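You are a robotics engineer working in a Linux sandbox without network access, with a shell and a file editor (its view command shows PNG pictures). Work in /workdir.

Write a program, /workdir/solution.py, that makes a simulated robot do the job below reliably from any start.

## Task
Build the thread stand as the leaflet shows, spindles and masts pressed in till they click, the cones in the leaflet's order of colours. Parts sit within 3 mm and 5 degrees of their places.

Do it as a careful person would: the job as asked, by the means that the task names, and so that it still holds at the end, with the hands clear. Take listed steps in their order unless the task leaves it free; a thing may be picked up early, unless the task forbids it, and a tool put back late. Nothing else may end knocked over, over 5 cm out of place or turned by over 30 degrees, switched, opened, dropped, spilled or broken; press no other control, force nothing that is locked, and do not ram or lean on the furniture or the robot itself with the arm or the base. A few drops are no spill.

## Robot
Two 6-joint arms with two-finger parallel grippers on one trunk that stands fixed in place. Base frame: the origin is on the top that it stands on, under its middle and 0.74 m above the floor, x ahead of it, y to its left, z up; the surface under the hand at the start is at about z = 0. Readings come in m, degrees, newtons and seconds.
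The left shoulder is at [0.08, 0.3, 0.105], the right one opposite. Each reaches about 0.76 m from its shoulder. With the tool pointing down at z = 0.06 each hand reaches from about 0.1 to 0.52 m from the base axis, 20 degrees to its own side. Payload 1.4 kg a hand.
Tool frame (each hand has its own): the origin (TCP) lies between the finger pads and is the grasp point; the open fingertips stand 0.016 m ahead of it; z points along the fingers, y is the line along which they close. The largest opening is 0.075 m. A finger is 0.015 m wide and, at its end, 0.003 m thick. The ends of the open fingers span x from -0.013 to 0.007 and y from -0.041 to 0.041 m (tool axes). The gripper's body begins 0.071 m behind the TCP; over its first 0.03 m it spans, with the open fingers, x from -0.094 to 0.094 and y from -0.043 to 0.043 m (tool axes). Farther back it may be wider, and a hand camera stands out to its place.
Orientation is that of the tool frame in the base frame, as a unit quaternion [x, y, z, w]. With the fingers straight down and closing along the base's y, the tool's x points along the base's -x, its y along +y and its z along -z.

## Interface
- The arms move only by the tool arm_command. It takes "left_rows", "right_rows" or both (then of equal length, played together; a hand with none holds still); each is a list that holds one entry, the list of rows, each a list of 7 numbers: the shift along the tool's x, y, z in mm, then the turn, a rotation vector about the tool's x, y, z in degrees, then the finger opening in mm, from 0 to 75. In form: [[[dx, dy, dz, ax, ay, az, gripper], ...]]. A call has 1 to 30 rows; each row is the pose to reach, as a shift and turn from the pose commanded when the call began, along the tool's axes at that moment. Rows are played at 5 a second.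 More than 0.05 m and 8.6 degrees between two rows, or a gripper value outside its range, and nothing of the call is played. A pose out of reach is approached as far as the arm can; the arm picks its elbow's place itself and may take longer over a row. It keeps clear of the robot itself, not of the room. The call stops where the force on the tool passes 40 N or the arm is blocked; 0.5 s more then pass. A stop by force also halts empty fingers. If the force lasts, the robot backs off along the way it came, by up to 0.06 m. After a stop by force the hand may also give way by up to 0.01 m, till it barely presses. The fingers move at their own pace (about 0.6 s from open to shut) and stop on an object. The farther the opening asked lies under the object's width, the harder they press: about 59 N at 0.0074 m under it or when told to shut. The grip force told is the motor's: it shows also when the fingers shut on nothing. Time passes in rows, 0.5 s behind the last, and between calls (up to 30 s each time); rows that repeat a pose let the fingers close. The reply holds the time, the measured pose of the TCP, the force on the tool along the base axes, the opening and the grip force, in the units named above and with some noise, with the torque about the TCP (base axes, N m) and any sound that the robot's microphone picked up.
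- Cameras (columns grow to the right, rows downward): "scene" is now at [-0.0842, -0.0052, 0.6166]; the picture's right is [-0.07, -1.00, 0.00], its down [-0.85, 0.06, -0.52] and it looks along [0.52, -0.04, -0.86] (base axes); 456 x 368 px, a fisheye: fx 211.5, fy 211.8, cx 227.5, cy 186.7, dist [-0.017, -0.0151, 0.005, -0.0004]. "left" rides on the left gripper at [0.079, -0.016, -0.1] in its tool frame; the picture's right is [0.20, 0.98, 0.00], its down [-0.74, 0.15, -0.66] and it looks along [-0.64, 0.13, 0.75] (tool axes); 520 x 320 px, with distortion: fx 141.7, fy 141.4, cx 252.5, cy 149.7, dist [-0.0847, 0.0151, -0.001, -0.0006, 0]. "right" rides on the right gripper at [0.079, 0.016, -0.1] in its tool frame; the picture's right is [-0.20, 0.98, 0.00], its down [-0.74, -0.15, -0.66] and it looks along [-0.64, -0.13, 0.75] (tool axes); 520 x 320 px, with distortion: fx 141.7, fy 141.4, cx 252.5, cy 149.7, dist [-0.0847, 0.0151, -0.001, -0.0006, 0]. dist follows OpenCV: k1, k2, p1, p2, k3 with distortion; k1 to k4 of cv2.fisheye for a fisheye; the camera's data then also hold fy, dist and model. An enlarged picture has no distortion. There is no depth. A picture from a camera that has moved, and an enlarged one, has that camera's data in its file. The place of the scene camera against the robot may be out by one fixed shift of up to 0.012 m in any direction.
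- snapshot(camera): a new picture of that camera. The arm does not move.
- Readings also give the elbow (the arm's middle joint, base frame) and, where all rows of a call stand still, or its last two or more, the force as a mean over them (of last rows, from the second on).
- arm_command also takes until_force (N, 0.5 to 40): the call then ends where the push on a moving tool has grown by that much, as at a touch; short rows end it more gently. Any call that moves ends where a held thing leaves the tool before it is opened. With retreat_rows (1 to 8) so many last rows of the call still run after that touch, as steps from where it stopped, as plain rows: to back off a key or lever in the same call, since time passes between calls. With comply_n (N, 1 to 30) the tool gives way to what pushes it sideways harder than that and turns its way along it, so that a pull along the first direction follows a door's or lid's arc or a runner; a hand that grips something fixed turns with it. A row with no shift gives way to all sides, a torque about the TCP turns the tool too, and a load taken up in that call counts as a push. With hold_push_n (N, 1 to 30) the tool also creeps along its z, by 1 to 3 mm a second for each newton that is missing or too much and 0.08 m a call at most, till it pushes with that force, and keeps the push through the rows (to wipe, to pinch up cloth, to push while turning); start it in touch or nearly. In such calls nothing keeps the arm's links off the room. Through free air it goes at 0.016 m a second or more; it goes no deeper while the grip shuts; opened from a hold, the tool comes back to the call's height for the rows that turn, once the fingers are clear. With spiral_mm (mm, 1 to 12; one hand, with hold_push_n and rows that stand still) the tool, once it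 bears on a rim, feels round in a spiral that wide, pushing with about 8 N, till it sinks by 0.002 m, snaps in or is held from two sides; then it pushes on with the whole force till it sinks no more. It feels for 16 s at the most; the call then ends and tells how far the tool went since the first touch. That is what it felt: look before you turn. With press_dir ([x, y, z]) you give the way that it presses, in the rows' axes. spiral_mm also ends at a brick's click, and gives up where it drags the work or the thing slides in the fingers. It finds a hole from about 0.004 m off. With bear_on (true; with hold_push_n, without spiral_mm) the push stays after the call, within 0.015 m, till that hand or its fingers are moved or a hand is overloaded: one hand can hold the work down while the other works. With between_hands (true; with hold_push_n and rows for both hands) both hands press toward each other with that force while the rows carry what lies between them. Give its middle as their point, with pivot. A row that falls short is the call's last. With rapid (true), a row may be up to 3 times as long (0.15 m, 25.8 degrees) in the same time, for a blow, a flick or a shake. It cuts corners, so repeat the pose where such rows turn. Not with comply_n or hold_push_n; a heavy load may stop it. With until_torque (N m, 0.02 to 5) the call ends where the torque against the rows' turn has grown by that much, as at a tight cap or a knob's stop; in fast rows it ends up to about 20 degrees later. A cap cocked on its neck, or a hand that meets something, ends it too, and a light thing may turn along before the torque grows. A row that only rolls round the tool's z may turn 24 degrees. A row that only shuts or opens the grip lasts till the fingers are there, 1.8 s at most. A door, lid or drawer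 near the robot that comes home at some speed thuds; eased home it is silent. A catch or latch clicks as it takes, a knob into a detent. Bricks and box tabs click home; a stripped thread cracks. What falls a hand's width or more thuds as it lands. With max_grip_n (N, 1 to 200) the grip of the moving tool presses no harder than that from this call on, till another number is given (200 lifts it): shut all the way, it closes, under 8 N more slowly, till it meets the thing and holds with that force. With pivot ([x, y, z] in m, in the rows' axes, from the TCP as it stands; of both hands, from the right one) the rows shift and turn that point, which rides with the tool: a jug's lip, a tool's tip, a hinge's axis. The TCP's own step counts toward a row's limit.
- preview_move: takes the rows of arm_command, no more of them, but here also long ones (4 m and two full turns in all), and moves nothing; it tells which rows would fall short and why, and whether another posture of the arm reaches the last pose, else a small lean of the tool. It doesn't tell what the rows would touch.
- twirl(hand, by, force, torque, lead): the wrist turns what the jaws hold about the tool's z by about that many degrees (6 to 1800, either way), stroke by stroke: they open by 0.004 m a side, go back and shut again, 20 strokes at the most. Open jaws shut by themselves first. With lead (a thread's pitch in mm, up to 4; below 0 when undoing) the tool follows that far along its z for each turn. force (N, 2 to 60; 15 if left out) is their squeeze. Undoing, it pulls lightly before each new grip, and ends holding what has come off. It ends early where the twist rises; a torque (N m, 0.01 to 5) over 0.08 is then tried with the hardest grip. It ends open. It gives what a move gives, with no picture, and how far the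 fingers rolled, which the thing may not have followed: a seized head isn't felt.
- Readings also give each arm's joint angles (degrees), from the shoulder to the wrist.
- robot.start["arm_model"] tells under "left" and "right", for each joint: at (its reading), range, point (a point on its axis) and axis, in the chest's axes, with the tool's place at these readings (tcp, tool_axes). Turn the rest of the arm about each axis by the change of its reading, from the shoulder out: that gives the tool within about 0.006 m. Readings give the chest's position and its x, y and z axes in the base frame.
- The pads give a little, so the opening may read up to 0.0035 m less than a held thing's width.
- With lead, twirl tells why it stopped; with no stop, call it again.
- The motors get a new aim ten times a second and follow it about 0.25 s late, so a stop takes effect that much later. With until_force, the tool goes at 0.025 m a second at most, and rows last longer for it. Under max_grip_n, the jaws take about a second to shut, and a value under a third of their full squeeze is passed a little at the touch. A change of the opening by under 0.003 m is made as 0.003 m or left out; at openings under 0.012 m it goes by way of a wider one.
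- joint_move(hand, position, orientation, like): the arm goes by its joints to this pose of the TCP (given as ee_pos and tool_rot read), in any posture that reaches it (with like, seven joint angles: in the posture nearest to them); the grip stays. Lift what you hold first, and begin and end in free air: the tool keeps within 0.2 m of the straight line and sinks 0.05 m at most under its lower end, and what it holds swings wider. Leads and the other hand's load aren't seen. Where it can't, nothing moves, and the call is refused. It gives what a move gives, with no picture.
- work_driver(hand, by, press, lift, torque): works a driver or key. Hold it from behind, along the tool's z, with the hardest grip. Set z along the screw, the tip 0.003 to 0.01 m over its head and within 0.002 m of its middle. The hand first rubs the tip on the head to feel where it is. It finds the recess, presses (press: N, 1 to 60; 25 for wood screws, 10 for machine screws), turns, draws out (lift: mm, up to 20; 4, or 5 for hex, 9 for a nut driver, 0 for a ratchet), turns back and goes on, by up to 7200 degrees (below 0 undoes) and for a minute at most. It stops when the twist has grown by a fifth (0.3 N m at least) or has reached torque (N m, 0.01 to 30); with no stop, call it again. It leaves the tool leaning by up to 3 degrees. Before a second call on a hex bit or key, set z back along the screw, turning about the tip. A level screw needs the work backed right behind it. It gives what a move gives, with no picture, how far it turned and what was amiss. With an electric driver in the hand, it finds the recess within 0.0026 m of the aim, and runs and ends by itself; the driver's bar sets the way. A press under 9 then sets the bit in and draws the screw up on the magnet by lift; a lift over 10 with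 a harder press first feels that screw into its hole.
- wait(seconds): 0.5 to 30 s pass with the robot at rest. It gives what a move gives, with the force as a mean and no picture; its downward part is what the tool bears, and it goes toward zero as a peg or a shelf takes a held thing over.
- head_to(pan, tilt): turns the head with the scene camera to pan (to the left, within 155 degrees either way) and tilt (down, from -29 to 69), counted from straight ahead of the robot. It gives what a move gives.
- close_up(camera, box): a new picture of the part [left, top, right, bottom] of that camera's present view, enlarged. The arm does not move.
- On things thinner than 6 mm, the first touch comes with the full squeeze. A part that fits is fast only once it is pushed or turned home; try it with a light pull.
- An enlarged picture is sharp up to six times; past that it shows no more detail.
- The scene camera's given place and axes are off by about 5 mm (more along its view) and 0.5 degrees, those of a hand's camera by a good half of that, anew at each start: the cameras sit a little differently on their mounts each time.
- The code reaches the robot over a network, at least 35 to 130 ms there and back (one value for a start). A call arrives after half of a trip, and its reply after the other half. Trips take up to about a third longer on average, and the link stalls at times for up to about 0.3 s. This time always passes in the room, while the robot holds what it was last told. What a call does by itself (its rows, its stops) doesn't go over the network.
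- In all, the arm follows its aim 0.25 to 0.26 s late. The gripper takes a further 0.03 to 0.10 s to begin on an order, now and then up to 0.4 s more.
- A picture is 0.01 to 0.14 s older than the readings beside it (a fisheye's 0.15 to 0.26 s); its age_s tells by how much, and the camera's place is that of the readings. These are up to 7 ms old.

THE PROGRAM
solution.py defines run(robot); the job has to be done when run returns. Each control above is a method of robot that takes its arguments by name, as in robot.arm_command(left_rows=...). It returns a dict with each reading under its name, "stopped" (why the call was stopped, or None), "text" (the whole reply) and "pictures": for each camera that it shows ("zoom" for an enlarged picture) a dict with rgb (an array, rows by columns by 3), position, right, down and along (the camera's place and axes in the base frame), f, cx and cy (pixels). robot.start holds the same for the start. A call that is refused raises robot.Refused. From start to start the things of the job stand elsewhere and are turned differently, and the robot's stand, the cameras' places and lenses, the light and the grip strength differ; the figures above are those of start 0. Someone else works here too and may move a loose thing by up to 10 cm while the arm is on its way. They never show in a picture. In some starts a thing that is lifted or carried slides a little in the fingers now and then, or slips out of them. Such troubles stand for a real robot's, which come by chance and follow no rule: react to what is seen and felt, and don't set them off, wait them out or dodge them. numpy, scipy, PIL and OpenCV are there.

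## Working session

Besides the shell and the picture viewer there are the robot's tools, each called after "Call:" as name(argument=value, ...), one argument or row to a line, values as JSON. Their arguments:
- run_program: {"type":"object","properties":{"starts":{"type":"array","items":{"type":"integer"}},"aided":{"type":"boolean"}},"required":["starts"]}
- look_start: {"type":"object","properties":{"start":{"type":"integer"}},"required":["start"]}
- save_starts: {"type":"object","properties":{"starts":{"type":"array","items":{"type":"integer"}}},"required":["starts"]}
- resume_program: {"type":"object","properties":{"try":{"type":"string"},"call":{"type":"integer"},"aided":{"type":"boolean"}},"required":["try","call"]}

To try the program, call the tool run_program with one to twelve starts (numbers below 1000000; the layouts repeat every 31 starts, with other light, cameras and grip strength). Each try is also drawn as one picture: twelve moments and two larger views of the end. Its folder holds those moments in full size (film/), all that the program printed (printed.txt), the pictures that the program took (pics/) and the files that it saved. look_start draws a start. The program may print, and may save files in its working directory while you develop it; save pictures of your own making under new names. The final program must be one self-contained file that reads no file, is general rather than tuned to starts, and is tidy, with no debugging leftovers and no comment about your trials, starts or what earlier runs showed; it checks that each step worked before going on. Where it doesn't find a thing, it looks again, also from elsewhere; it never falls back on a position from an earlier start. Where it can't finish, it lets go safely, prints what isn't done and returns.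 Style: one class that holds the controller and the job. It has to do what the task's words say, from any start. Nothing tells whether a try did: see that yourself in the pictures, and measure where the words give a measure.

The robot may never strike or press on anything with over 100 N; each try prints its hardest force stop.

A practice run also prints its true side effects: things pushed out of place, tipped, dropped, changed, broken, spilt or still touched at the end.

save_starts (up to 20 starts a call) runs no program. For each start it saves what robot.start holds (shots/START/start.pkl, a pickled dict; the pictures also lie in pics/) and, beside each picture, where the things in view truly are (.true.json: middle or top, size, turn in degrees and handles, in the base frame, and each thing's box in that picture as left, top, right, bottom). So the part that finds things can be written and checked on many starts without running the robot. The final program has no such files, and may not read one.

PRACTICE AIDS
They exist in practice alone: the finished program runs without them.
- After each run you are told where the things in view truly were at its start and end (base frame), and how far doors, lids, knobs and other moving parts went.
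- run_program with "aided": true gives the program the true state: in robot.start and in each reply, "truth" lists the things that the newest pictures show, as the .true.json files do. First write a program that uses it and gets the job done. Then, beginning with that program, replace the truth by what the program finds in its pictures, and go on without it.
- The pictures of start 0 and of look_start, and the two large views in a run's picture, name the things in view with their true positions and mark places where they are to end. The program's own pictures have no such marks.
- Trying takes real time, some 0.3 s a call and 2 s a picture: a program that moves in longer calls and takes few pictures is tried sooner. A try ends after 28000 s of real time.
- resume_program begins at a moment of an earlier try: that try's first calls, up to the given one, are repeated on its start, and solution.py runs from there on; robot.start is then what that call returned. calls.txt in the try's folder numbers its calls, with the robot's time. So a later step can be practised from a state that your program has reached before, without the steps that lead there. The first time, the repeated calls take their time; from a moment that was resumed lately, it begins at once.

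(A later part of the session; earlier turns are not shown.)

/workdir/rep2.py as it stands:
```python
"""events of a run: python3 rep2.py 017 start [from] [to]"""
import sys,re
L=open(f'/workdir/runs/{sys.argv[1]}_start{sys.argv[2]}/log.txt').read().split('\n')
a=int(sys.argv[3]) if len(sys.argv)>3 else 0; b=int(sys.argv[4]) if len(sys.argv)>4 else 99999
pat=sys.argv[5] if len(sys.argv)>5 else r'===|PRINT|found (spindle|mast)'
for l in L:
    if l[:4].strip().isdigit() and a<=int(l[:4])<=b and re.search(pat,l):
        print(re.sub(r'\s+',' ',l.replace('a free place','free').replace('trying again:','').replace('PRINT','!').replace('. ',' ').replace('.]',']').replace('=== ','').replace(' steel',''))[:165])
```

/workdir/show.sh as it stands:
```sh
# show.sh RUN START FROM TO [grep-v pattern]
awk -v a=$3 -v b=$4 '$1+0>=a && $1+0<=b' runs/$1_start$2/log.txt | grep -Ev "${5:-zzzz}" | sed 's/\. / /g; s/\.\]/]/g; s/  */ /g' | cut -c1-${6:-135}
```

Call:
run_program(
  starts=[74,93,94,95,96,97,99,103,105,107,110,112],
  aided=true,
)

```text
start 74: the program ran to its end; ended at 965 s after 1068 calls; force stops 0; side effects: none; picture: runs/020_start74/film.png
truly, at the start (base frame, m): stand base middle [0.358, -0.15, 0.018], turned -90.0 degrees; cone holder middle [0.485, 0.034, 0.031], turned 145.0 degrees; machine cone middle [0.263, 0.173, 0.054], turned 127.0 degrees; cone holder middle [0.48, -0.077, 0.031], turned 0.0 degrees; machine cone middle [0.35, 0.198, 0.054], turned -129.0 degrees; cone holder middle [0.467, -0.153, 0.031], turned -14.0 degrees; machine cone middle [0.255, 0.085, 0.054], turned 100.0 degrees; cone holder middle [0.578, -0.406, 0.031], turned 87.0 degrees; machine cone middle [0.413, 0.12, 0.054], turned -82.0 degrees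; cone holder middle [0.464, -0.317, 0.031], turned -112.0 degrees; machine cone middle [0.492, 0.16, 0.054], turned -163.0 degrees; guide bar middle [0.185, -0.099, 0.011], turned 96.0 degrees; spindle middle [0.244, -0.4, 0.071], turned 0.0 degrees; spindle middle [0.286, -0.4, 0.071], turned 0.0 degrees; spindle middle [0.328, -0.4, 0.071], turned 0.0 degrees; mast middle [0.454, -0.4, 0.104], turned 0.0 degrees
truly, at the end (base frame, m): stand base middle [0.359, -0.151, 0.018], turned -90.0 degrees; cone holder middle [0.485, 0.034, 0.031], turned 145.0 degrees; machine cone middle [0.263, 0.173, 0.054], turned 127.0 degrees; cone holder middle [0.48, -0.077, 0.031], turned 0.0 degrees; machine cone middle [0.35, 0.198, 0.054], turned -129.0 degrees; cone holder middle [0.467, -0.153, 0.031], turned -14.0 degrees; machine cone middle [0.255, 0.085, 0.054], turned 100.0 degrees; cone holder middle [0.578, -0.406, 0.031], turned 88.0 degrees; machine cone middle [0.413, 0.12, 0.054], turned -82.0 degrees; cone holder middle [0.464, -0.317, 0.031], turned -112.0 degrees; machine cone middle [0.492, 0.16, 0.054], turned -163.0 degrees; guide bar middle [0.185, -0.099, 0.011], turned 96.0 degrees; spindle middle [0.369, -0.035, 0.065], turned 132.0 degrees; spindle middle [0.369, -0.093, 0.065], turned 75.0 degrees; spindle middle [0.369, -0.151, 0.065], turned 60.0 degrees; spindle middle [0.369, -0.209, 0.065], turned 51.0 degrees
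not done: spindle 5, holder 1, holder 2, holder 3, holder 4, holder 5, cone 1, cone 2, cone 3, cone 4, cone 5, mast 1, mast 2, the guide bar

start 93: the program ran to its end; ended at 1453 s after 1199 calls; force stops 0; side effects: none; picture: runs/020_start93/film.png
truly, at the start (base frame, m): stand base middle [0.362, -0.108, 0.018], turned -90.0 degrees; cone holder middle [0.479, 0.06, 0.031], turned 14.0 degrees; machine cone middle [0.205, 0.073, 0.054], turned 69.0 degrees; cone holder middle [0.483, -0.034, 0.031], turned 0.0 degrees; machine cone middle [0.354, 0.225, 0.054], turned 32.0 degrees; cone holder middle [0.177, -0.208, 0.028], turned -135.0 degrees; machine cone middle [0.208, 0.205, 0.054], turned 154.0 degrees; cone holder middle [0.496, -0.106, 0.031], turned 115.0 degrees; machine cone middle [0.338, 0.127, 0.054], turned 150.0 degrees; cone holder middle [0.468, -0.217, 0.031], turned -156.0 degrees; machine cone middle [0.461, 0.208, 0.054], turned 71.0 degrees; guide bar middle [0.285, -0.067, 0.017], turned -90.0 degrees; spindle middle [0.248, -0.356, 0.071], turned 0.0 degrees; spindle middle [0.29, -0.356, 0.071], turned 0.0 degrees; spindle middle [0.332, -0.356, 0.071], turned 0.0 degrees; mast middle [0.452, -0.363, 0.104], turned 0.0 degrees
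truly, at the end (base frame, m): stand base middle [0.362, -0.108, 0.018], turned -90.0 degrees; cone holder middle [0.372, 0.009, 0.055], turned -35.0 degrees; machine cone middle [0.372, 0.009, 0.082], turned 60.0 degrees; cone holder middle [0.372, -0.165, 0.055], turned 13.0 degrees; machine cone middle [0.373, -0.049, 0.082], turned -27.0 degrees; cone holder middle [0.371, -0.224, 0.055], turned -125.0 degrees; machine cone middle [0.372, -0.107, 0.082], turned 136.0 degrees; cone holder middle [0.371, -0.108, 0.055], turned 146.0 degrees; machine cone middle [0.371, -0.165, 0.082], turned 152.0 degrees; cone holder middle [0.372, -0.049, 0.055], turned -115.0 degrees; machine cone middle [0.371, -0.223, 0.082], turned 73.0 degrees; guide bar middle [0.371, -0.11, 0.17], turned 90.0 degrees; mast middle [0.371, 0.046, 0.098], turned 50.0 degrees; mast middle [0.372, -0.264, 0.098], turned 75.0 degrees; pink banded cone middle [0.065, 0.605, 0.048], turned 0.0 degrees; orange banded cone middle [0.065, 0.527, 0.048], turned 70.0 degrees
the stand is built

start 94: the program ran to its end; ended at 1954 s after 1539 calls; force stops 1, the hardest at 64 N; side effects: none; picture: runs/020_start94/film.png
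truly, at the start (base frame, m): stand base middle [0.359, -0.103, 0.018], turned -90.0 degrees; cone holder middle [0.178, -0.055, 0.029], turned -167.0 degrees; machine cone middle [0.461, -0.018, 0.054], turned -134.0 degrees; cone holder middle [0.522, 0.152, 0.031], turned 133.0 degrees; machine cone middle [0.463, 0.229, 0.054], turned 151.0 degrees; cone holder middle [0.48, -0.103, 0.031], turned 0.0 degrees; machine cone middle [0.121, 0.082, 0.019], turned -100.0 degrees; cone holder middle [0.53, -0.423, 0.031], turned 108.0 degrees; machine cone middle [0.233, 0.231, 0.054], turned -10.0 degrees; cone holder middle [0.365, -0.429, 0.031], turned -158.0 degrees; machine cone middle [0.38, 0.176, 0.054], turned 114.0 degrees; guide bar middle [0.245, -0.103, 0.024], turned -90.0 degrees; spindle middle [0.244, -0.353, 0.071], turned 0.0 degrees; spindle middle [0.286, -0.353, 0.071], turned 0.0 degrees; spindle middle [0.328, -0.353, 0.071], turned 0.0 degrees; spindle middle [0.37, -0.353, 0.071], turned 0.0 degrees
truly, at the end (base frame, m): stand base middle [0.359, -0.103, 0.018], turned -90.0 degrees; cone holder middle [0.369, -0.103, 0.06], turned -159.0 degrees; machine cone middle [0.461, -0.018, 0.054], turned -133.0 degrees; cone holder middle [0.369, 0.013, 0.055], turned 42.0 degrees; machine cone middle [0.463, 0.229, 0.054], turned 151.0 degrees; cone holder middle [0.461, -0.053, 0.02], turned -126.0 degrees; machine cone middle [0.121, 0.082, 0.019], turned -100.0 degrees; cone holder middle [0.363, -0.164, 0.058], turned -99.0 degrees; machine cone middle [0.233, 0.231, 0.054], turned -10.0 degrees; cone holder middle [0.369, -0.045, 0.055], turned -58.0 degrees; machine cone middle [0.38, 0.176, 0.054], turned 114.0 degrees; guide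 bar middle [0.245, -0.103, 0.024], turned -90.0 degrees; spindle middle [0.369, -0.045, 0.065], turned 72.0 degrees; spindle middle [0.369, -0.102, 0.065], turned 73.0 degrees; spindle middle [0.381, -0.165, 0.033], turned -159.0 degrees; mast middle [0.453, -0.353, 0.104], turned 0.0 degrees
not done: holder 3, holder 5, cone 1, cone 2, cone 3, cone 4, cone 5, mast 1, mast 2, the guide bar

start 95: the program ran to its end; ended at 1787 s after 1507 calls; force stops 0; side effects: none; picture: runs/020_start95/film.png
truly, at the start (base frame, m): stand base middle [0.35, -0.106, 0.018], turned -90.0 degrees; cone holder middle [0.468, 0.103, 0.031], turned -18.0 degrees; machine cone middle [0.477, 0.202, 0.054], turned -5.0 degrees; cone holder middle [0.474, 0.038, 0.031], turned -167.0 degrees; machine cone middle [0.235, 0.21, 0.054], turned -122.0 degrees; cone holder middle [0.471, -0.105, 0.031], turned 0.0 degrees; machine cone middle [0.197, 0.133, 0.054], turned -8.0 degrees; cone holder middle [0.47, -0.032, 0.031], turned 174.0 degrees; machine cone middle [0.314, 0.124, 0.054], turned -95.0 degrees; cone holder middle [0.414, -0.446, 0.031], turned -75.0 degrees; machine cone middle [0.381, 0.189, 0.054], turned 112.0 degrees; guide bar middle [0.203, -0.078, 0.017], turned 112.0 degrees; spindle middle [0.236, -0.357, 0.071], turned 0.0 degrees; spindle middle [0.278, -0.357, 0.071], turned 0.0 degrees; spindle middle [0.32, -0.356, 0.071], turned 0.0 degrees; spindle middle [0.362, -0.356, 0.071], turned 0.0 degrees
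truly, at the end (base frame, m): stand base middle [0.346, -0.105, 0.018], turned -91.0 degrees; cone holder middle [0.357, 0.01, 0.055], turned -69.0 degrees; machine cone middle [0.356, 0.011, 0.082], turned -66.0 degrees; cone holder middle [0.356, -0.048, 0.055], turned 142.0 degrees; machine cone middle [0.355, -0.047, 0.082], turned 168.0 degrees; cone holder middle [0.354, -0.222, 0.055], turned 19.0 degrees; machine cone middle [0.355, -0.105, 0.082], turned -8.0 degrees; cone holder middle [0.355, -0.106, 0.055], turned -166.0 degrees; machine cone middle [0.355, -0.164, 0.082], turned -85.0 degrees; cone holder middle [0.354, -0.164, 0.055], turned 24.0 degrees; machine cone middle [0.353, -0.222, 0.082], turned 94.0 degrees; guide bar middle [0.303, -0.121, 0.036], turned 92.0 degrees; mast middle [0.358, 0.052, 0.098], turned 49.0 degrees; mast middle [0.353, -0.261, 0.098], turned 30.0 degrees; pink banded cone middle [0.065, 0.605, 0.048], turned 0.0 degrees; orange banded cone middle [0.065, 0.527, 0.048], turned 70.0 degrees
not done: the guide bar

start 96: the program ran to its end; ended at 1473 s after 1073 calls; force stops 0; side effects: none; picture: runs/020_start96/film.png
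truly, at the start (base frame, m): stand base middle [0.358, -0.1, 0.018], turned -90.0 degrees; cone holder middle [0.483, 0.105, 0.031], turned 113.0 degrees; machine cone middle [0.314, 0.125, 0.054], turned -115.0 degrees; cone holder middle [0.174, 0.003, 0.029], turned -173.0 degrees; machine cone middle [0.269, 0.212, 0.054], turned -101.0 degrees; cone holder middle [0.47, -0.137, 0.031], turned -33.0 degrees; machine cone middle [0.118, 0.137, 0.019], turned -89.0 degrees; cone holder middle [0.478, -0.271, 0.031], turned 148.0 degrees; machine cone middle [0.476, 0.233, 0.054], turned 152.0 degrees; cone holder middle [0.452, -0.436, 0.031], turned -176.0 degrees; machine cone middle [0.341, 0.194, 0.054], turned -165.0 degrees; guide bar middle [0.262, -0.101, 0.024], turned -86.0 degrees; spindle middle [0.244, -0.35, 0.071], turned 0.0 degrees; spindle middle [0.286, -0.35, 0.071], turned 0.0 degrees; spindle middle [0.328, -0.35, 0.071], turned 0.0 degrees; spindle middle [0.37, -0.35, 0.071], turned 0.0 degrees
truly, at the end (base frame, m): stand base middle [0.358, -0.1, 0.018], turned -90.0 degrees; cone holder middle [0.368, -0.217, 0.055], turned 108.0 degrees; machine cone middle [0.368, 0.017, 0.082], turned -145.0 degrees; cone holder middle [0.368, -0.157, 0.055], turned -167.0 degrees; machine cone middle [0.368, -0.041, 0.082], turned -171.0 degrees; cone holder middle [0.368, 0.016, 0.055], turned -24.0 degrees; machine cone middle [0.368, -0.101, 0.082], turned 30.0 degrees; cone holder middle [0.368, -0.042, 0.055], turned -124.0 degrees; machine cone middle [0.369, -0.157, 0.082], turned 93.0 degrees; cone holder middle [0.368, -0.1, 0.055], turned -68.0 degrees; machine cone middle [0.367, -0.217, 0.082], turned 165.0 degrees; guide bar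 middle [0.368, -0.101, 0.17], turned -90.0 degrees; mast middle [0.368, 0.054, 0.098], turned 51.0 degrees; mast middle [0.368, -0.256, 0.098], turned -101.0 degrees; pink banded cone middle [0.065, 0.605, 0.048], turned 0.0 degrees; orange banded cone middle [0.065, 0.527, 0.048], turned 70.0 degrees
the stand is built

start 97: the program ran to its end; ended at 2453 s after 2400 calls; force stops 0; side effects: stand mast0 is still touched; picture: runs/020_start97/film.png
truly, at the start (base frame, m): stand base middle [0.358, -0.1, 0.018], turned -90.0 degrees; cone holder middle [0.458, 0.062, 0.031], turned 177.0 degrees; machine cone middle [0.476, 0.233, 0.054], turned 156.0 degrees; cone holder middle [0.48, -0.027, 0.031], turned 0.0 degrees; machine cone middle [0.295, 0.212, 0.054], turned 50.0 degrees; cone holder middle [0.459, -0.239, 0.031], turned 42.0 degrees; machine cone middle [0.114, 0.092, 0.019], turned 92.0 degrees; cone holder middle [0.457, -0.115, 0.031], turned 150.0 degrees; machine cone middle [0.218, 0.208, 0.054], turned -173.0 degrees; machine cone middle [0.385, 0.247, 0.054], turned -37.0 degrees; guide bar middle [0.177, -0.17, 0.006], turned 90.0 degrees; spindle middle [0.244, -0.35, 0.071], turned 0.0 degrees; spindle middle [0.286, -0.35, 0.071], turned 0.0 degrees; spindle middle [0.328, -0.35, 0.071], turned 0.0 degrees; spindle middle [0.37, -0.35, 0.071], turned 0.0 degrees; spindle middle [0.412, -0.35, 0.071], turned 0.0 degrees
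truly, at the end (base frame, m): stand base middle [0.359, -0.1, 0.018], turned -90.0 degrees; cone holder middle [0.368, 0.016, 0.055], turned 126.0 degrees; machine cone middle [0.367, 0.015, 0.082], turned 34.0 degrees; cone holder middle [0.368, -0.042, 0.055], turned 19.0 degrees; machine cone middle [0.368, -0.042, 0.082], turned -10.0 degrees; machine cone middle [0.369, -0.101, 0.082], turned 147.0 degrees; cone holder middle [0.368, -0.158, 0.055], turned -150.0 degrees; machine cone middle [0.368, -0.159, 0.082], turned 167.0 degrees; machine cone middle [0.367, -0.217, 0.082], turned -48.0 degrees; guide bar middle [0.177, -0.17, 0.006], turned 90.0 degrees; mast middle [0.368, -0.253, 0.131], turned -96.0 degrees; spindle block middle [0.37, -0.35, 0.021], turned -90.0 degrees; bar rest middle [0.245, -0.1, 0.012], turned -90.0 degrees; thread stand board middle [0.465, -0.1, 0.003], turned -90.0 degrees; leaflet middle [0.632, -0.1, 0.139], turned -90.0 degrees; knurled nut middle [0.255, -0.65, 0.085], turned -90.0 degrees
CRASH ution.py", line 2316, in g
    if NC[0]==CAP: raise RuntimeError('call cap')
                   ^^^^^^^^^^^^^^^^^^^^^^^^^^^^^^
RuntimeError: call cap

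start 99: the program ran to its end; ended at 1149 s after 889 calls; force stops 0; side effects: none; picture: runs/020_start99/film.png
truly, at the start (base frame, m): stand base middle [0.358, -0.1, 0.018], turned -90.0 degrees; cone holder middle [0.483, 0.213, 0.031], turned -133.0 degrees; machine cone middle [0.494, 0.088, 0.054], turned -1.0 degrees; cone holder middle [0.461, -0.037, 0.031], turned 141.0 degrees; machine cone middle [0.255, 0.33, 0.019], turned 2.0 degrees; cone holder middle [0.467, -0.175, 0.031], turned 47.0 degrees; machine cone middle [0.295, 0.159, 0.054], turned 76.0 degrees; machine cone middle [0.113, 0.088, 0.019], turned 101.0 degrees; cone holder middle [0.479, -0.271, 0.031], turned 85.0 degrees; machine cone middle [0.41, 0.149, 0.054], turned 11.0 degrees; guide bar middle [0.185, -0.121, 0.012], turned -76.0 degrees; spindle middle [0.244, -0.35, 0.071], turned 0.0 degrees; spindle middle [0.286, -0.35, 0.071], turned 0.0 degrees; spindle middle [0.328, -0.35, 0.071], turned 0.0 degrees; spindle middle [0.37, -0.35, 0.071], turned 0.0 degrees; spindle middle [0.412, -0.35, 0.071], turned 0.0 degrees
truly, at the end (base frame, m): stand base middle [0.358, -0.1, 0.018], turned -90.0 degrees; cone holder middle [0.368, -0.216, 0.055], turned 167.0 degrees; machine cone middle [0.368, 0.017, 0.082], turned -40.0 degrees; cone holder middle [0.368, 0.016, 0.055], turned 150.0 degrees; machine cone middle [0.368, -0.042, 0.082], turned 143.0 degrees; cone holder middle [0.368, -0.1, 0.055], turned 129.0 degrees; machine cone middle [0.367, -0.1, 0.082], turned 76.0 degrees; cone holder middle [0.368, -0.157, 0.055], turned 123.0 degrees; machine cone middle [0.367, -0.158, 0.082], turned 99.0 degrees; cone holder middle [0.368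, -0.042, 0.055], turned 164.0 degrees; machine cone middle [0.368, -0.216, 0.082], turned 1.0 degrees; guide bar middle [0.368, -0.1, 0.17], turned -89.0 degrees; mast middle [0.368, 0.055, 0.098], turned 50.0 degrees; mast middle [0.369, -0.255, 0.098], turned 50.0 degrees; pink banded cone middle [0.065, 0.605, 0.048], turned 0.0 degrees; orange banded cone middle [0.065, 0.527, 0.048], turned 70.0 degrees
the stand is built

start 103: the program ran to its end; ended at 1279 s after 1074 calls; force stops 0; side effects: none; picture: runs/020_start103/film.png
truly, at the start (base frame, m): stand base middle [0.358, -0.1, 0.018], turned -90.0 degrees; cone holder middle [0.48, 0.046, 0.031], turned 0.0 degrees; machine cone middle [0.128, 0.161, 0.019], turned 90.0 degrees; cone holder middle [0.47, -0.216, 0.031], turned 34.0 degrees; machine cone middle [0.423, 0.222, 0.054], turned -117.0 degrees; cone holder middle [0.478, -0.066, 0.031], turned -17.0 degrees; machine cone middle [0.226, 0.132, 0.054], turned 166.0 degrees; cone holder middle [0.445, -0.416, 0.031], turned 179.0 degrees; machine cone middle [0.335, 0.135, 0.054], turned 150.0 degrees; cone holder middle [0.57, -0.373, 0.031], turned 95.0 degrees; machine cone middle [0.501, 0.166, 0.054], turned -113.0 degrees; guide bar middle [0.245, -0.1, 0.024], turned -90.0 degrees; spindle middle [0.244, -0.35, 0.071], turned 0.0 degrees; spindle middle [0.286, -0.35, 0.071], turned 0.0 degrees; spindle middle [0.328, -0.35, 0.071], turned 0.0 degrees; mast middle [0.452, -0.347, 0.104], turned 1.0 degrees
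truly, at the end (base frame, m): stand base middle [0.358, -0.1, 0.018], turned -90.0 degrees; cone holder middle [0.369, 0.016, 0.055], turned -66.0 degrees; machine cone middle [0.369, 0.016, 0.082], turned -160.0 degrees; cone holder middle [0.368, -0.1, 0.055], turned 84.0 degrees; machine cone middle [0.369, -0.041, 0.082], turned -176.0 degrees; cone holder middle [0.368, -0.042, 0.055], turned -8.0 degrees; machine cone middle [0.369, -0.099, 0.082], turned 166.0 degrees; cone holder middle [0.368, -0.158, 0.055], turned -51.0 degrees; machine cone middle [0.368, -0.158, 0.082], turned 160.0 degrees; cone holder middle [0.368, -0.216, 0.055], turned 112.0 degrees; machine cone middle [0.368, -0.215, 0.082], turned -113.0 degrees; guide bar middle [0.368, -0.101, 0.17], turned -90.0 degrees; mast middle [0.368, 0.054, 0.098], turned 60.0 degrees; mast middle [0.368, -0.256, 0.098], turned -70.0 degrees; pink banded cone middle [0.065, 0.605, 0.048], turned 0.0 degrees; orange banded cone middle [0.065, 0.527, 0.048], turned 70.0 degrees
the stand is built

start 105: the program ran to its end; ended at 1125 s after 1011 calls; force stops 0; side effects: none; picture: runs/020_start105/film.png
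truly, at the start (base frame, m): stand base middle [0.358, -0.15, 0.018], turned -90.0 degrees; cone holder middle [0.485, 0.034, 0.031], turned 145.0 degrees; machine cone middle [0.263, 0.173, 0.054], turned 127.0 degrees; cone holder middle [0.48, -0.077, 0.031], turned 0.0 degrees; machine cone middle [0.35, 0.198, 0.054], turned -129.0 degrees; cone holder middle [0.467, -0.153, 0.031], turned -14.0 degrees; machine cone middle [0.255, 0.085, 0.054], turned 100.0 degrees; cone holder middle [0.578, -0.406, 0.031], turned 87.0 degrees; machine cone middle [0.413, 0.12, 0.054], turned -82.0 degrees; cone holder middle [0.464, -0.317, 0.031], turned -112.0 degrees; machine cone middle [0.492, 0.16, 0.054], turned -163.0 degrees; guide bar middle [0.185, -0.099, 0.011], turned 96.0 degrees; spindle middle [0.244, -0.4, 0.071], turned 0.0 degrees; spindle middle [0.286, -0.4, 0.071], turned 0.0 degrees; mast middle [0.454, -0.4, 0.104], turned 0.0 degrees; mast middle [0.496, -0.4, 0.104], turned 0.0 degrees
truly, at the end (base frame, m): stand base middle [0.359, -0.15, 0.018], turned -90.0 degrees; cone holder middle [0.368, -0.208, 0.055], turned 123.0 degrees; machine cone middle [0.367, -0.033, 0.082], turned 127.0 degrees; cone holder middle [0.367, -0.034, 0.055], turned 9.0 degrees; machine cone middle [0.369, -0.091, 0.082], turned 171.0 degrees; cone holder middle [0.367, -0.15, 0.055], turned 36.0 degrees; machine cone middle [0.367, -0.151, 0.082], turned 99.0 degrees; cone holder middle [0.367, -0.266, 0.055], turned 68.0 degrees; machine cone middle [0.368, -0.207, 0.082], turned -85.0 degrees; cone holder middle [0.369, -0.092, 0.055], turned -32.0 degrees; machine cone middle [0.367, -0.266, 0.082], turned -163.0 degrees; guide bar middle [0.368,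 -0.152, 0.17], turned 90.0 degrees; mast middle [0.368, 0.004, 0.098], turned 51.0 degrees; mast middle [0.368, -0.306, 0.098], turned 170.0 degrees; pink banded cone middle [0.065, 0.555, 0.048], turned 0.0 degrees; orange banded cone middle [0.065, 0.477, 0.048], turned 70.0 degrees
the stand is built

start 107: the program ran to its end; ended at 1529 s after 1239 calls; force stops 0; side effects: none; picture: runs/020_start107/film.png
truly, at the start (base frame, m): stand base middle [0.339, -0.106, 0.018], turned -88.0 degrees; cone holder middle [0.481, 0.166, 0.031], turned 155.0 degrees; machine cone middle [0.47, -0.104, 0.054], turned -69.0 degrees; cone holder middle [0.26, 0.212, 0.031], turned 2.0 degrees; machine cone middle [0.084, 0.102, 0.019], turned 91.0 degrees; cone holder middle [0.44, 0.048, 0.031], turned -177.0 degrees; machine cone middle [0.191, 0.228, 0.054], turned -91.0 degrees; cone holder middle [0.508, -0.435, 0.031], turned -109.0 degrees; machine cone middle [0.274, 0.123, 0.054], turned 46.0 degrees; cone holder middle [0.401, -0.424, 0.031], turned 175.0 degrees; machine cone middle [0.34, 0.313, 0.019], turned 167.0 degrees; guide bar middle [0.223, -0.122, 0.024], turned -90.0 degrees; spindle middle [0.232, -0.359, 0.071], turned 2.0 degrees; spindle middle [0.274, -0.358, 0.071], turned 2.0 degrees; spindle middle [0.316, -0.357, 0.071], turned 2.0 degrees; spindle middle [0.358, -0.356, 0.071], turned 2.0 degrees
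truly, at the end (base frame, m): stand base middle [0.325, -0.099, 0.018], turned -93.0 degrees; cone holder middle [0.335, -0.1, 0.055], turned 98.0 degrees; machine cone middle [0.341, 0.015, 0.082], turned -32.0 degrees; cone holder middle [0.341, 0.016, 0.055], turned -82.0 degrees; machine cone middle [0.338, -0.042, 0.082], turned -177.0 degrees; cone holder middle [0.338, -0.042, 0.055], turned 129.0 degrees; machine cone middle [0.334, -0.1, 0.082], turned -115.0 degrees; cone holder middle [0.327, -0.215, 0.055], turned -63.0 degrees; machine cone middle [0.331, -0.158, 0.082], turned 52.0 degrees; cone holder middle [0.331, -0.158, 0.055], turned -59.0 degrees; machine cone middle [0.328, -0.215, 0.082], turned 61.0 degrees; guide bar middle [0.335, -0.1, 0.17], turned -94.0 degrees; mast middle [0.344, 0.055, 0.099], turned 47.0 degrees; mast middle [0.326, -0.255, 0.098], turned 56.0 degrees; pink banded cone middle [0.065, 0.605, 0.048], turned 0.0 degrees; orange banded cone middle [0.065, 0.527, 0.048], turned 70.0 degrees
the stand is built

start 110: the program ran to its end; ended at 1260 s after 1020 calls; force stops 0; side effects: none; picture: runs/020_start110/film.png
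truly, at the start (base frame, m): stand base middle [0.358, -0.1, 0.018], turned -90.0 degrees; cone holder middle [0.328, 0.117, 0.031], turned -83.0 degrees; machine cone middle [0.462, 0.139, 0.054], turned 162.0 degrees; cone holder middle [0.449, -0.022, 0.031], turned -92.0 degrees; machine cone middle [0.282, 0.228, 0.054], turned -12.0 degrees; cone holder middle [0.476, 0.057, 0.031], turned -90.0 degrees; machine cone middle [0.113, 0.093, 0.019], turned 97.0 degrees; cone holder middle [0.48, -0.173, 0.031], turned 0.0 degrees; machine cone middle [0.47, 0.242, 0.054], turned 10.0 degrees; cone holder middle [0.302, -0.445, 0.031], turned -33.0 degrees; machine cone middle [0.385, 0.238, 0.054], turned 5.0 degrees; guide bar middle [0.2, -0.125, 0.017], turned 74.0 degrees; spindle middle [0.244, -0.354, 0.07], turned 0.0 degrees; spindle middle [0.286, -0.354, 0.07], turned 0.0 degrees; spindle middle [0.328, -0.354, 0.07], turned 0.0 degrees; spindle middle [0.37, -0.354, 0.07], turned 0.0 degrees
truly, at the end (base frame, m): stand base middle [0.358, -0.1, 0.018], turned -90.0 degrees; cone holder middle [0.368, 0.016, 0.055], turned -74.0 degrees; machine cone middle [0.368, 0.017, 0.082], turned 112.0 degrees; cone holder middle [0.367, -0.216, 0.055], turned -40.0 degrees; machine cone middle [0.367, -0.043, 0.082], turned -81.0 degrees; cone holder middle [0.368, -0.043, 0.055], turned -110.0 degrees; machine cone middle [0.368, -0.101, 0.082], turned 68.0 degrees; cone holder middle [0.368, -0.101, 0.055], turned 29.0 degrees; machine cone middle [0.369, -0.159, 0.082], turned -49.0 degrees; cone holder middle [0.368, -0.159, 0.055], turned 66.0 degrees; machine cone middle [0.366, -0.216, 0.082], turned -6.0 degrees; guide bar middle [0.369,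 -0.1, 0.17], turned -90.0 degrees; mast middle [0.368, -0.255, 0.098], turned 60.0 degrees; mast middle [0.368, 0.055, 0.098], turned 50.0 degrees; pink banded cone middle [0.065, 0.605, 0.048], turned 0.0 degrees; orange banded cone middle [0.065, 0.527, 0.048], turned 70.0 degrees
the stand is built

start 112: the program ran to its end; ended at 2431 s after 2400 calls; force stops 0; side effects: stand mast1 is still touched; picture: runs/020_start112/film.png
truly, at the start (base frame, m): stand base middle [0.352, -0.138, 0.018], turned -92.0 degrees; cone holder middle [0.477, 0.004, 0.031], turned -2.0 degrees; machine cone middle [0.414, 0.095, 0.054], turned -2.0 degrees; cone holder middle [0.481, 0.079, 0.031], turned 135.0 degrees; machine cone middle [0.273, 0.105, 0.054], turned -100.0 degrees; cone holder middle [0.48, -0.077, 0.031], turned -34.0 degrees; machine cone middle [0.469, 0.166, 0.054], turned -89.0 degrees; cone holder middle [0.448, -0.165, 0.031], turned -88.0 degrees; machine cone middle [0.198, 0.096, 0.054], turned -9.0 degrees; cone holder middle [0.449, -0.293, 0.031], turned -164.0 degrees; machine cone middle [0.158, 0.258, 0.019], turned -154.0 degrees; guide bar middle [0.192, -0.155, 0.012], turned -86.0 degrees; spindle middle [0.231, -0.385, 0.071], turned -2.0 degrees; spindle middle [0.273, -0.386, 0.071], turned -2.0 degrees; spindle middle [0.315, -0.387, 0.071], turned -2.0 degrees; mast middle [0.437, -0.388, 0.104], turned -1.0 degrees
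truly, at the end (base frame, m): stand base middle [0.352, -0.138, 0.018], turned -92.0 degrees; cone holder middle [0.361, -0.138, 0.055], turned -6.0 degrees; machine cone middle [0.366, -0.022, 0.082], turned -43.0 degrees; cone holder middle [0.358, -0.255, 0.055], turned 93.0 degrees; machine cone middle [0.363, -0.081, 0.082], turned -92.0 degrees; cone holder middle [0.363, -0.081, 0.055], turned -4.0 degrees; machine cone middle [0.36, -0.137, 0.082], turned -91.0 degrees; cone holder middle [0.365, -0.022, 0.055], turned -30.0 degrees; machine cone middle [0.361, -0.195, 0.082], turned -10.0 degrees; machine cone middle [0.358, -0.255, 0.082], turned 113.0 degrees; guide bar middle [0.192, -0.155, 0.012], turned -86.0 degrees; mast middle [0.365, 0.016, 0.098], turned 68.0 degrees; mast middle [0.355, -0.291, 0.132], turned -37.0 degrees; spindle block middle [0.357, -0.389, 0.021], turned -92.0 degrees; thread stand board middle [0.458, -0.141, 0.003], turned -92.0 degrees; knurled nut middle [0.255, -0.7, 0.085], turned -90.0 degrees
CRASH ution.py", line 2316, in g
    if NC[0]==CAP: raise RuntimeError('call cap')
                   ^^^^^^^^^^^^^^^^^^^^^^^^^^^^^^
RuntimeError: call cap
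```

```bash
cd /workdir; cp -r src src_v7; for s in 74 94 95; do echo "--- $s"; python3 rep2.py 020 $s 0 9999 'PRINT|found (spindle|mast)|hangs True|> a free|TEXT.*(thud|stopped)' | cut -c1-150 | head -24; done
```

```text
--- 74
 113 ! FORCED DROP spindle p[ 273 -402 150] hd 1 tilt 14
 114 ! the held thing left the tool (forced)
 382 found spindle [ 335.2 -126.5 32.2] lean 90 TE [-5.1 -2.2 -0.8] 90 12s
 384 spindle -> free 12s cost 26.7 right [ 335 -126 32] lean 90 grip 90/66 | take 12.2 p[ 322 -135 45] hd 32 tilt 0 open 30 | put 10.7 p[ 62 -492 16] 
 393 ! the fingers did not close on the spindle
 441 found spindle [ 346.3 -131.8 31.5] lean 90 TE [ 0.9 -0.5 -1.5] 90 14s
 442 spindle -> free 14s cost 28.9 right [ 346 -132 32] lean 90 grip 70/71 | take 13.8 p[ 329 -143 46] hd 32 tilt 20 open 30 | put 11.7 p[ 57 -492 17]
 854 ! looking again: there is no way to take a spindle
 955 ! looking again: there is no way to take a spindle
1056 ! looking again: there is no way to take a spindle
1067 ! not done: spindle 5, holder 1, holder 2, holder 3, holder 4, holder 5, cone 1, cone 2, cone 3, cone 4, cone 5, mast 1, mast 2, the guide bar
--- 94
 250 ! FORCED DROP spindle p[ 364 -223 158] hd 49 tilt 25
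 251 ! the held thing left the tool (forced)
 332 ! spindle 5 does not click, so it may be upside down
 333 ! the spindle cannot be put down in this grip
 334 ! the spindle cannot be put down in this grip
 335 ! the spindle cannot be put down in this grip
 383 found spindle [ 374.9 -171 32.1] lean 90 TE [ 11.4 -6.7 -32.9] 0 14s
 384 spindle -> free 23s cost 29.5 right [ 375 -171 32] lean 90 grip 90/82 | take 13.8 p[ 381 -140 45] hd -101 tilt 0 open 21 | put 12.4 p[ 396 -365 1
 412 ! the fingers did not close on the spindle
 460 found spindle [ 374.3 -172.9 32.8] lean 90 TE [ 10.9 -8.6 -32.2] 0 16s
 461 spindle -> free 26s cost 31.3 right [ 374 -173 33] lean 90 grip 90/50 | take 12.7 p[ 374 -173 46] hd -99 tilt 0 open 30 | put 14.8 p[ 83 -106 16]
 477 TEXT ['stopped in row 23 (right hand): the force on the tool passed its limit at 64 N (the readings are from after the stop); the commanded pose 
 477 ! the right arm stopped: stopped in row 23 (right hand): the force on the tool passed its limit at 64 N (the readings are from after the stop); t
 485 spindle -> free 23s cost 31.0 right [ 376 -169 33] lean 90 grip 80/85 | take 20.6 p[ 379 -135 47] hd -61 tilt 13 open 21 | put 7.3 p[ 353 -366 10
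 502 ! the fingers did not close on the spindle
 550 found spindle [ 372.9 -170.8 32.3] lean 90 TE [ 9.4 -6.5 -32.7] 0 15s
 551 spindle -> free 28s cost 31.6 right [ 373 -171 32] lean 90 grip 110/61 | take 12.8 p[ 375 -161 46] hd 81 tilt 20 open 30 | put 15.6 p[ 94 -106 17
 632 found spindle [ 99.7 -121.2 1.1] lean 90 TE [ 0.3 -2 -1.9] 90 17s
 638 ! a spindle lies otherwise than thought
 643 spindle -> free 25s cost 20.7 right [ 98 -122 3] lean 90 grip 100/64 | take 2.6 p[ 85 -119 17] hd 167 tilt 10 open 30 | put 15.1 p[ 96 -106 17] h
 652 ! a spindle lies otherwise than thought
 657 spindle -> free 26s cost 21.8 right [ 98 -122 2] lean 90 grip 100/64 | take 3.8 p[ 85 -119 16] hd 167 tilt 10 open 30 | put 15.1 p[ 96 -106 17] h
 807 ! FORCED DROP holder p[397 -64 170] hd 65 tilt 18
 808 TEXT ['heard: thud'] w 0.0479 0.0353
--- 95
 114 ! FORCED DROP spindle p[ 338 -142 170] hd 85 tilt 17
 115 ! the held thing left the tool (forced)
 162 found spindle [ 374.5 -170.7 33.3] lean 90 TE [-1.6 -0.2 0.3] 90 12s
 724 ! FORCED DROP mast p[ 438 -306 194] hd 12 tilt 24
 725 ! the held thing left the tool (forced)
 805 found mast [ 434 -254.9 11.4] lean 90 24s
 806 mast -> free 12s cost 17.0 right [ 434 -255 11] lean 90 grip 60/88 | take 1.0 p[ 431 -257 25] hd 30 tilt 30 open 26 | put 11.8 p[306 161 25] hd 4
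 875 found mast [311.1 158.5 11.4] lean 90 14s
1155 TEXT ['stopped in row 2 (left hand): the arm was blocked; the commanded pose is now the measured one'] w 0.0096 0.0343
1158 ! the left arm stopped: stopped in row 2 (left hand): the arm was blocked; the commanded pose is now the measured one
1360 ! FORCED DROP bar p[341 -69 275] hd -80 tilt 47
1361 TEXT ['heard: thud, thud'] w 0.0338 0.0355
1361 ! the held thing left the tool (forced)
1409 ! looking again: there is no way to take a bar
1453 ! looking again: there is no way to take a bar
1496 ! looking again: there is no way to take a bar
1506 ! not done: the guide bar
```

```bash
cd /workdir && for s in 97 112; do echo "--- $s"; python3 rep2.py 020 $s 0 9999 'PRINT|found (spindle|mast)|hangs True|> a free|=== mast' | cut -c1-165 | head -22; done
```

```text
--- 97
 126 ! FORCED DROP spindle p[ 379 -182 158] hd 43 tilt 14
 127 ! the held thing left the tool (forced)
 174 found spindle [ 380.7 -182.5 81.1] lean 0 TE [-0.7 0.3 0.1] 0 10s
 557 ! FORCED DROP cone p[402 54 207] hd -48 tilt 24
 558 ! the held thing left the tool (forced)
 665 cone blue -> free 41s cost 14.7 right [118 95 19] lean 95 grip 70/64 | take 2.1 p[101 96 23] hd -2 tilt 25 open 61 | put 8.7 p[281 150 29] hd 45 tilt 25
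 730 cone red -> free 17s cost 13.3 right [485 56 25] lean 96 grip 130/54 | take 1.7 p[491 56 28] hd 13 tilt 35 open 61 | put 7.6 p[298 167 28] hd 45 tilt 35
 800 ! FORCED DROP mast p[ 478 -206 239] hd 8 tilt 34
 801 ! the held thing left the tool (forced)
 853 found mast [ 418.9 -284.9 12 ] lean 90 17s
 891 mast -> free 14s cost 24.3 right [ 419 -285 12] lean 90 grip 70/120 | take 9.7 p[ 385 -297 26] hd 2 tilt 21 open 20 | put 11.2 p[267 137 25] hd 45 tilt 20
 907 ! a mast does not keep still
 911 mast -> free 14s cost 21.0 right [ 419 -282 18] lean 88 grip 70/120 | take 6.4 p[ 386 -295 33] hd 21 tilt 18 open 20 | put 11.2 p[267 137 25] hd 45 tilt 20
 927 ! a mast does not keep still
 931 mast -> free 12s cost 18.5 right [ 384 -293 27] lean 79 grip 60/88 | take 3.1 p[ 383 -294 41] hd 17 tilt 19 open 20 | put 11.2 p[290 160 25] hd 45 tilt 30
1025 found mast [290.8 154.4 11.4] lean 90 12s
1358 ! mast 2 does not go in
1671 ! mast 2 does not go in
1813 found mast [283.2 152.4 11.5] lean 90 5s
2206 ! mast 2 does not go in
--- 112
 277 ! FORCED DROP holder p[ 432 -255 95] hd 18 tilt 16
 278 ! the held thing left the tool (forced)
 599 cone green -> free 43s cost 36.2 right [137 260 19] lean 95 grip 140/15 | take 14.7 p[157 236 25] hd 131 tilt 45 open 52 | put 15.2 p[250 98 30] hd 51 tilt 46
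 625 cone green -> free 19s cost 9.0 left [276 121 25] lean 96 grip 65/61 | take 1.1 p[287 131 31] hd -139 tilt 31 open 61 | put 5.2 p[269 125 67] hd -50 tilt 65
 691 ! the right arm stopped: stopped in row 4 (right hand): the held thing left the tool; the commanded pose is now the measured one
 711 ! FORCED DROP mast p[ 479 -250 194] hd 9 tilt 24
 712 ! the held thing left the tool (forced)
 756 found mast [ 432.3 -320.6 10.9] lean 90 TE none 15s
 836 mast -> free 13s cost 16.0 right [ 432 -321 11] lean 90 grip 70/85 | take 0.8 p[ 431 -321 25] hd 25 tilt 20 open 35 | put 10.8 p[272 120 25] hd -2 tilt 20
 895 found mast [255.5 117.5 19.8] lean 60 TE none 12s
 902 ! a mast lies otherwise than thought
1239 ! mast 2 does not go in
1483 ! mast 2 does not go in
1542 found mast [263.3 110.6 11.4] lean 90 TE none 16s
1562 ! a mast does not keep still
1898 ! mast 2 does not go in
2100 ! mast 2 does not go in
2153 found mast [331.9 257.2 5.5] lean 90 TE none 9s
2363 ! mast 2 does not go in
```

```bash
cd /workdir && sh show.sh 020 97 1025 1100 'reg|track|hover|settle|glimpse|travel|rested' 150 | head -44; python3 rep2.py 020 112 895 1010 '===|fit mast|PRINT' | head -12
```

```text
1025 fit mast d [-0.9 -0.8 0.2] [ 0.1 -0.1 0 ] m 0.59 s 1.00 dr [0 0 0] nv 1 c [295.9 159.6 11.5] lean 90.2 
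1025 fit mast d [-0.2 -0.3 -0.3] [-0.1 0.1 -0 ] m 0.56 s 1.00 dr [0 0 0] nv 1 c [290.8 154.4 11.4] lean 90.0 
1025 found mast [290.8 154.4 11.4] lean 90 12s
1027 === mast steel -> mast 2 0s cost 7.7 left [291 154 11] lean 90 grip 65/142 | take 1.4 p[250 113 27] hd 45 tilt 25 open 35 | put 3.5 p[ 362 -240 1
1032 fit mast d [-0.7 0.4 -0 ] [-0 -0 0.6] m 0.65 s 0.46 dr [-0.1 -0.1 -0.3] nv 2 c [294.6 156.6 11.6] lean 89.9 
1032 fit mast d [ 0 -0 0] [-0 -0 -0] m 0.69 s 0.41 dr [-0.2 -0.2 -0.1] nv 2 c [299.5 161.5 11.6] lean 89.9 
1036 fit mast d [ 0.1 0.2 -0 ] [-0 -0 0.1] m 0.66 s 0.46 dr [ 0.7 -0.1 -0.6] nv 2 c [301.1 163.8 11.5] lean 90.0 
1037 glide [243.6 105.7 78 ] err [ 0.6 0 -1.8] F [ 0.2 -2.4 -0.3] w 34.6
1038 glide [257 119.1 37.2] err [ 1 -0.8 0.1] F [-0.1 -0.6 1.4] w 34.6
1039 glide [260.4 122.4 23 ] err [-0.6 -0.2 0.3] F [-1.5 -2 3.2] w 34.6
1040 fingers 9.8
1041 glide [261.3 121.2 63 ] err [-0.1 1.7 0.5] F [ 0 -0.6 -2.1] w 9.8
1045 fit mast d [ 0.2 0.1 -0.2] [-0.1 -0 0.1] m 0.59 s 0.47 dr [-0.8 -1.2 -0 ] nv 2 c [ 369.6 -255.5 140.7] lean 1.6 
1046 AIM mast 2
1048 fit mast d [-0.9 0.7 0.2] [ 0.1 0.2 -0 ] m 0.60 s 0.47 dr [-0.1 -0.2 0.1] nv 2 c [ 368.2 -256.2 140.9] lean 1.4 
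1049 glide [ 364.3 -243.7 179.3] err [ 0.7 -4.3 5.4] F [-0.7 0 0.3] w 9.8
1060 fit mast d [ 1.5 -1.5 1.4] [-0.5 -0.5 0.2] m 0.68 s 0.47 dr [-0.1 -0.6 0.3] nv 2 c [ 373 -254 125.4] lean 1.6 
1061 glide [ 364 -243.4 178 ] err [ 1.3 -3.4 4.4] F [-0.9 3.1 -3.1] w 9.8
1072 fit mast d [-0.3 0.2 -0.3] [0.1 0.1 0 ] m 0.68 s 0.47 dr [-0 -0.1 -0.1] nv 2 c [ 372.6 -252.6 124.2] lean 1.0 
1083 fit mast d [-0 0 0.2] [-0 0 -0] m 0.67 s 0.48 dr [-0.1 0 -0 ] nv 2 c [ 372.4 -252.5 124 ] lean 1.0 
1094 fit mast d [-0.4 0.4 0.9] [ 0.1 0.1 -0 ] m 0.69 s 0.47 dr [0.2 0.1 0.2] nv 2 c [ 372.2 -252.8 125 ] lean 1.0 
1095 glide [ 364 -243.4 177.2] err [ 0.8 -2.8 4 ] F [ 0.6 -2.5 0.6] w 9.8
 895 fit mast d [-0.1 -2.2 -0 ] [-0.1 0 -0.9] m 0.47 s 1.00 dr [0 0 0] nv 1 c [217.6 115.6 42.5] lean 59.7 TE none
 895 fit mast d [-0.6 -1.9 0.2] [ 0 -0.2 0.2] m 0.61 s 1.00 dr [0 0 0] nv 1 c [255.5 117.5 19.8] lean 59.9 TE none
 896 mast -> mast 2 0s cost 4.2 right [255 118 20] lean 60 grip 25/135 | take 2.6 p[212 113 45] hd 6 tilt 35 open 35 | put 0.6 p[ 341 -297 149] hd 38 tilt 25
 902 fit mast d [-0.1 -1.8 0 ] [ 0 0 -0.5] m 0.66 s 0.60 dr [ 1 -0.9 -0.3] nv 2 c [256.5 119.7 11.5] lean 90.0 TE none
 902 fit mast d [-0.9 -0.5 -0 ] [ 0 -0 0] m 0.66 s 0.63 dr [-1.8 -0.5 1 ] nv 2 c [271.6 118.8 11.5] lean 90.0 TE none
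 902 ! a mast lies otherwise than thought
 907 mast -> mast 2 0s cost 8.8 left [270 118 12] lean 90 grip 90/135 | take 0.4 p[321 117 25] hd -1 tilt 0 open 35 | put 5.1 p[ 331 -289 149] hd -42 tilt 90
 913 fit mast d [-0.3 -0.6 -0 ] [ 0 -0 0.3] m 0.65 s 0.81 dr [ 0.2 -0 -0.1] nv 2 c [264.8 121.3 11.5] lean 90.0 TE none
 913 fit mast d [-0.4 0 0.1] [-0 -0.1 -0 ] m 0.67 s 0.81 dr [ 0.4 -0 0 ] nv 2 c [269.4 121.2 11.4] lean 90.1 TE none
 918 fit mast d [-1.2 -1.4 -0 ] [ 0 0 -0.2] m 0.65 s 0.68 dr [-1.4 1.6 0 ] nv 2 c [269.6 121.7 11.5] lean 90.0 TE none
 927 fit mast d [ 3.7 -5.3 0.6] [-2.1 -1.3 0.1] m 0.58 s 0.41 dr [-0.6 -1 0.3] nv 2 c [ 341.6 -303.3 142.8] lean 3.9 TE none
 930 fit mast d [-1.7 1.6 -0.8] [ 0.6 0.6 -0.1] m 0.57 s 0.43 dr [-0.3 -0 -0.2] nv 2 c [ 340.2 -300.3 141.5] lean 0.8 TE none
```

```bash
cd /workdir && sh show.sh 020 97 1046 1125 'reg|track|hover|glimpse|travel|rested|fit' 150 | head -24; python3 -c "
import cv2,numpy as np,glob
a=[cv2.imread(glob.glob(p)[-1]) for p in ('runs/020_start97/dbg/1072*.jpg','runs/020_start112/dbg/0930*.jpg')]
cv2.imwrite('view/a.png',np.vstack(a))"
```

```text
1046 AIM mast 2
1049 glide [ 364.3 -243.7 179.3] err [ 0.7 -4.3 5.4] F [-0.7 0 0.3] w 9.8
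1057 settle 8 [-0.9 1.1 -3.1]
1061 glide [ 364 -243.4 178 ] err [ 1.3 -3.4 4.4] F [-0.9 3.1 -3.1] w 9.8
1069 settle 8 [-1.2 1.1 -3.7]
1080 settle 8 [-0.6 0.8 -3 ]
1091 settle 8 [-0.5 1.4 -3.3]
1095 glide [ 364 -243.4 177.2] err [ 0.8 -2.8 4 ] F [ 0.6 -2.5 0.6] w 9.8
1103 settle 8 [-0.7 3 -3.4]
1104 dip [ 0.8 -3.6 10.2] -> [ 1.5 -3.7 4.3]
1105 glide [ 364.4 -243.9 160.5] err [ 3.1 -7.6 8.2] F [ 0.5 -1.6 1.5] w 9.8
1106 glide [ 364.4 -243.9 178.5] err [ 2.1 -2.9 0.8] F [-1.3 2.2 -1.3] w 9.8
1107 AIM mast 2
1118 settle 8 [-0.7 1.8 -3.3]
```

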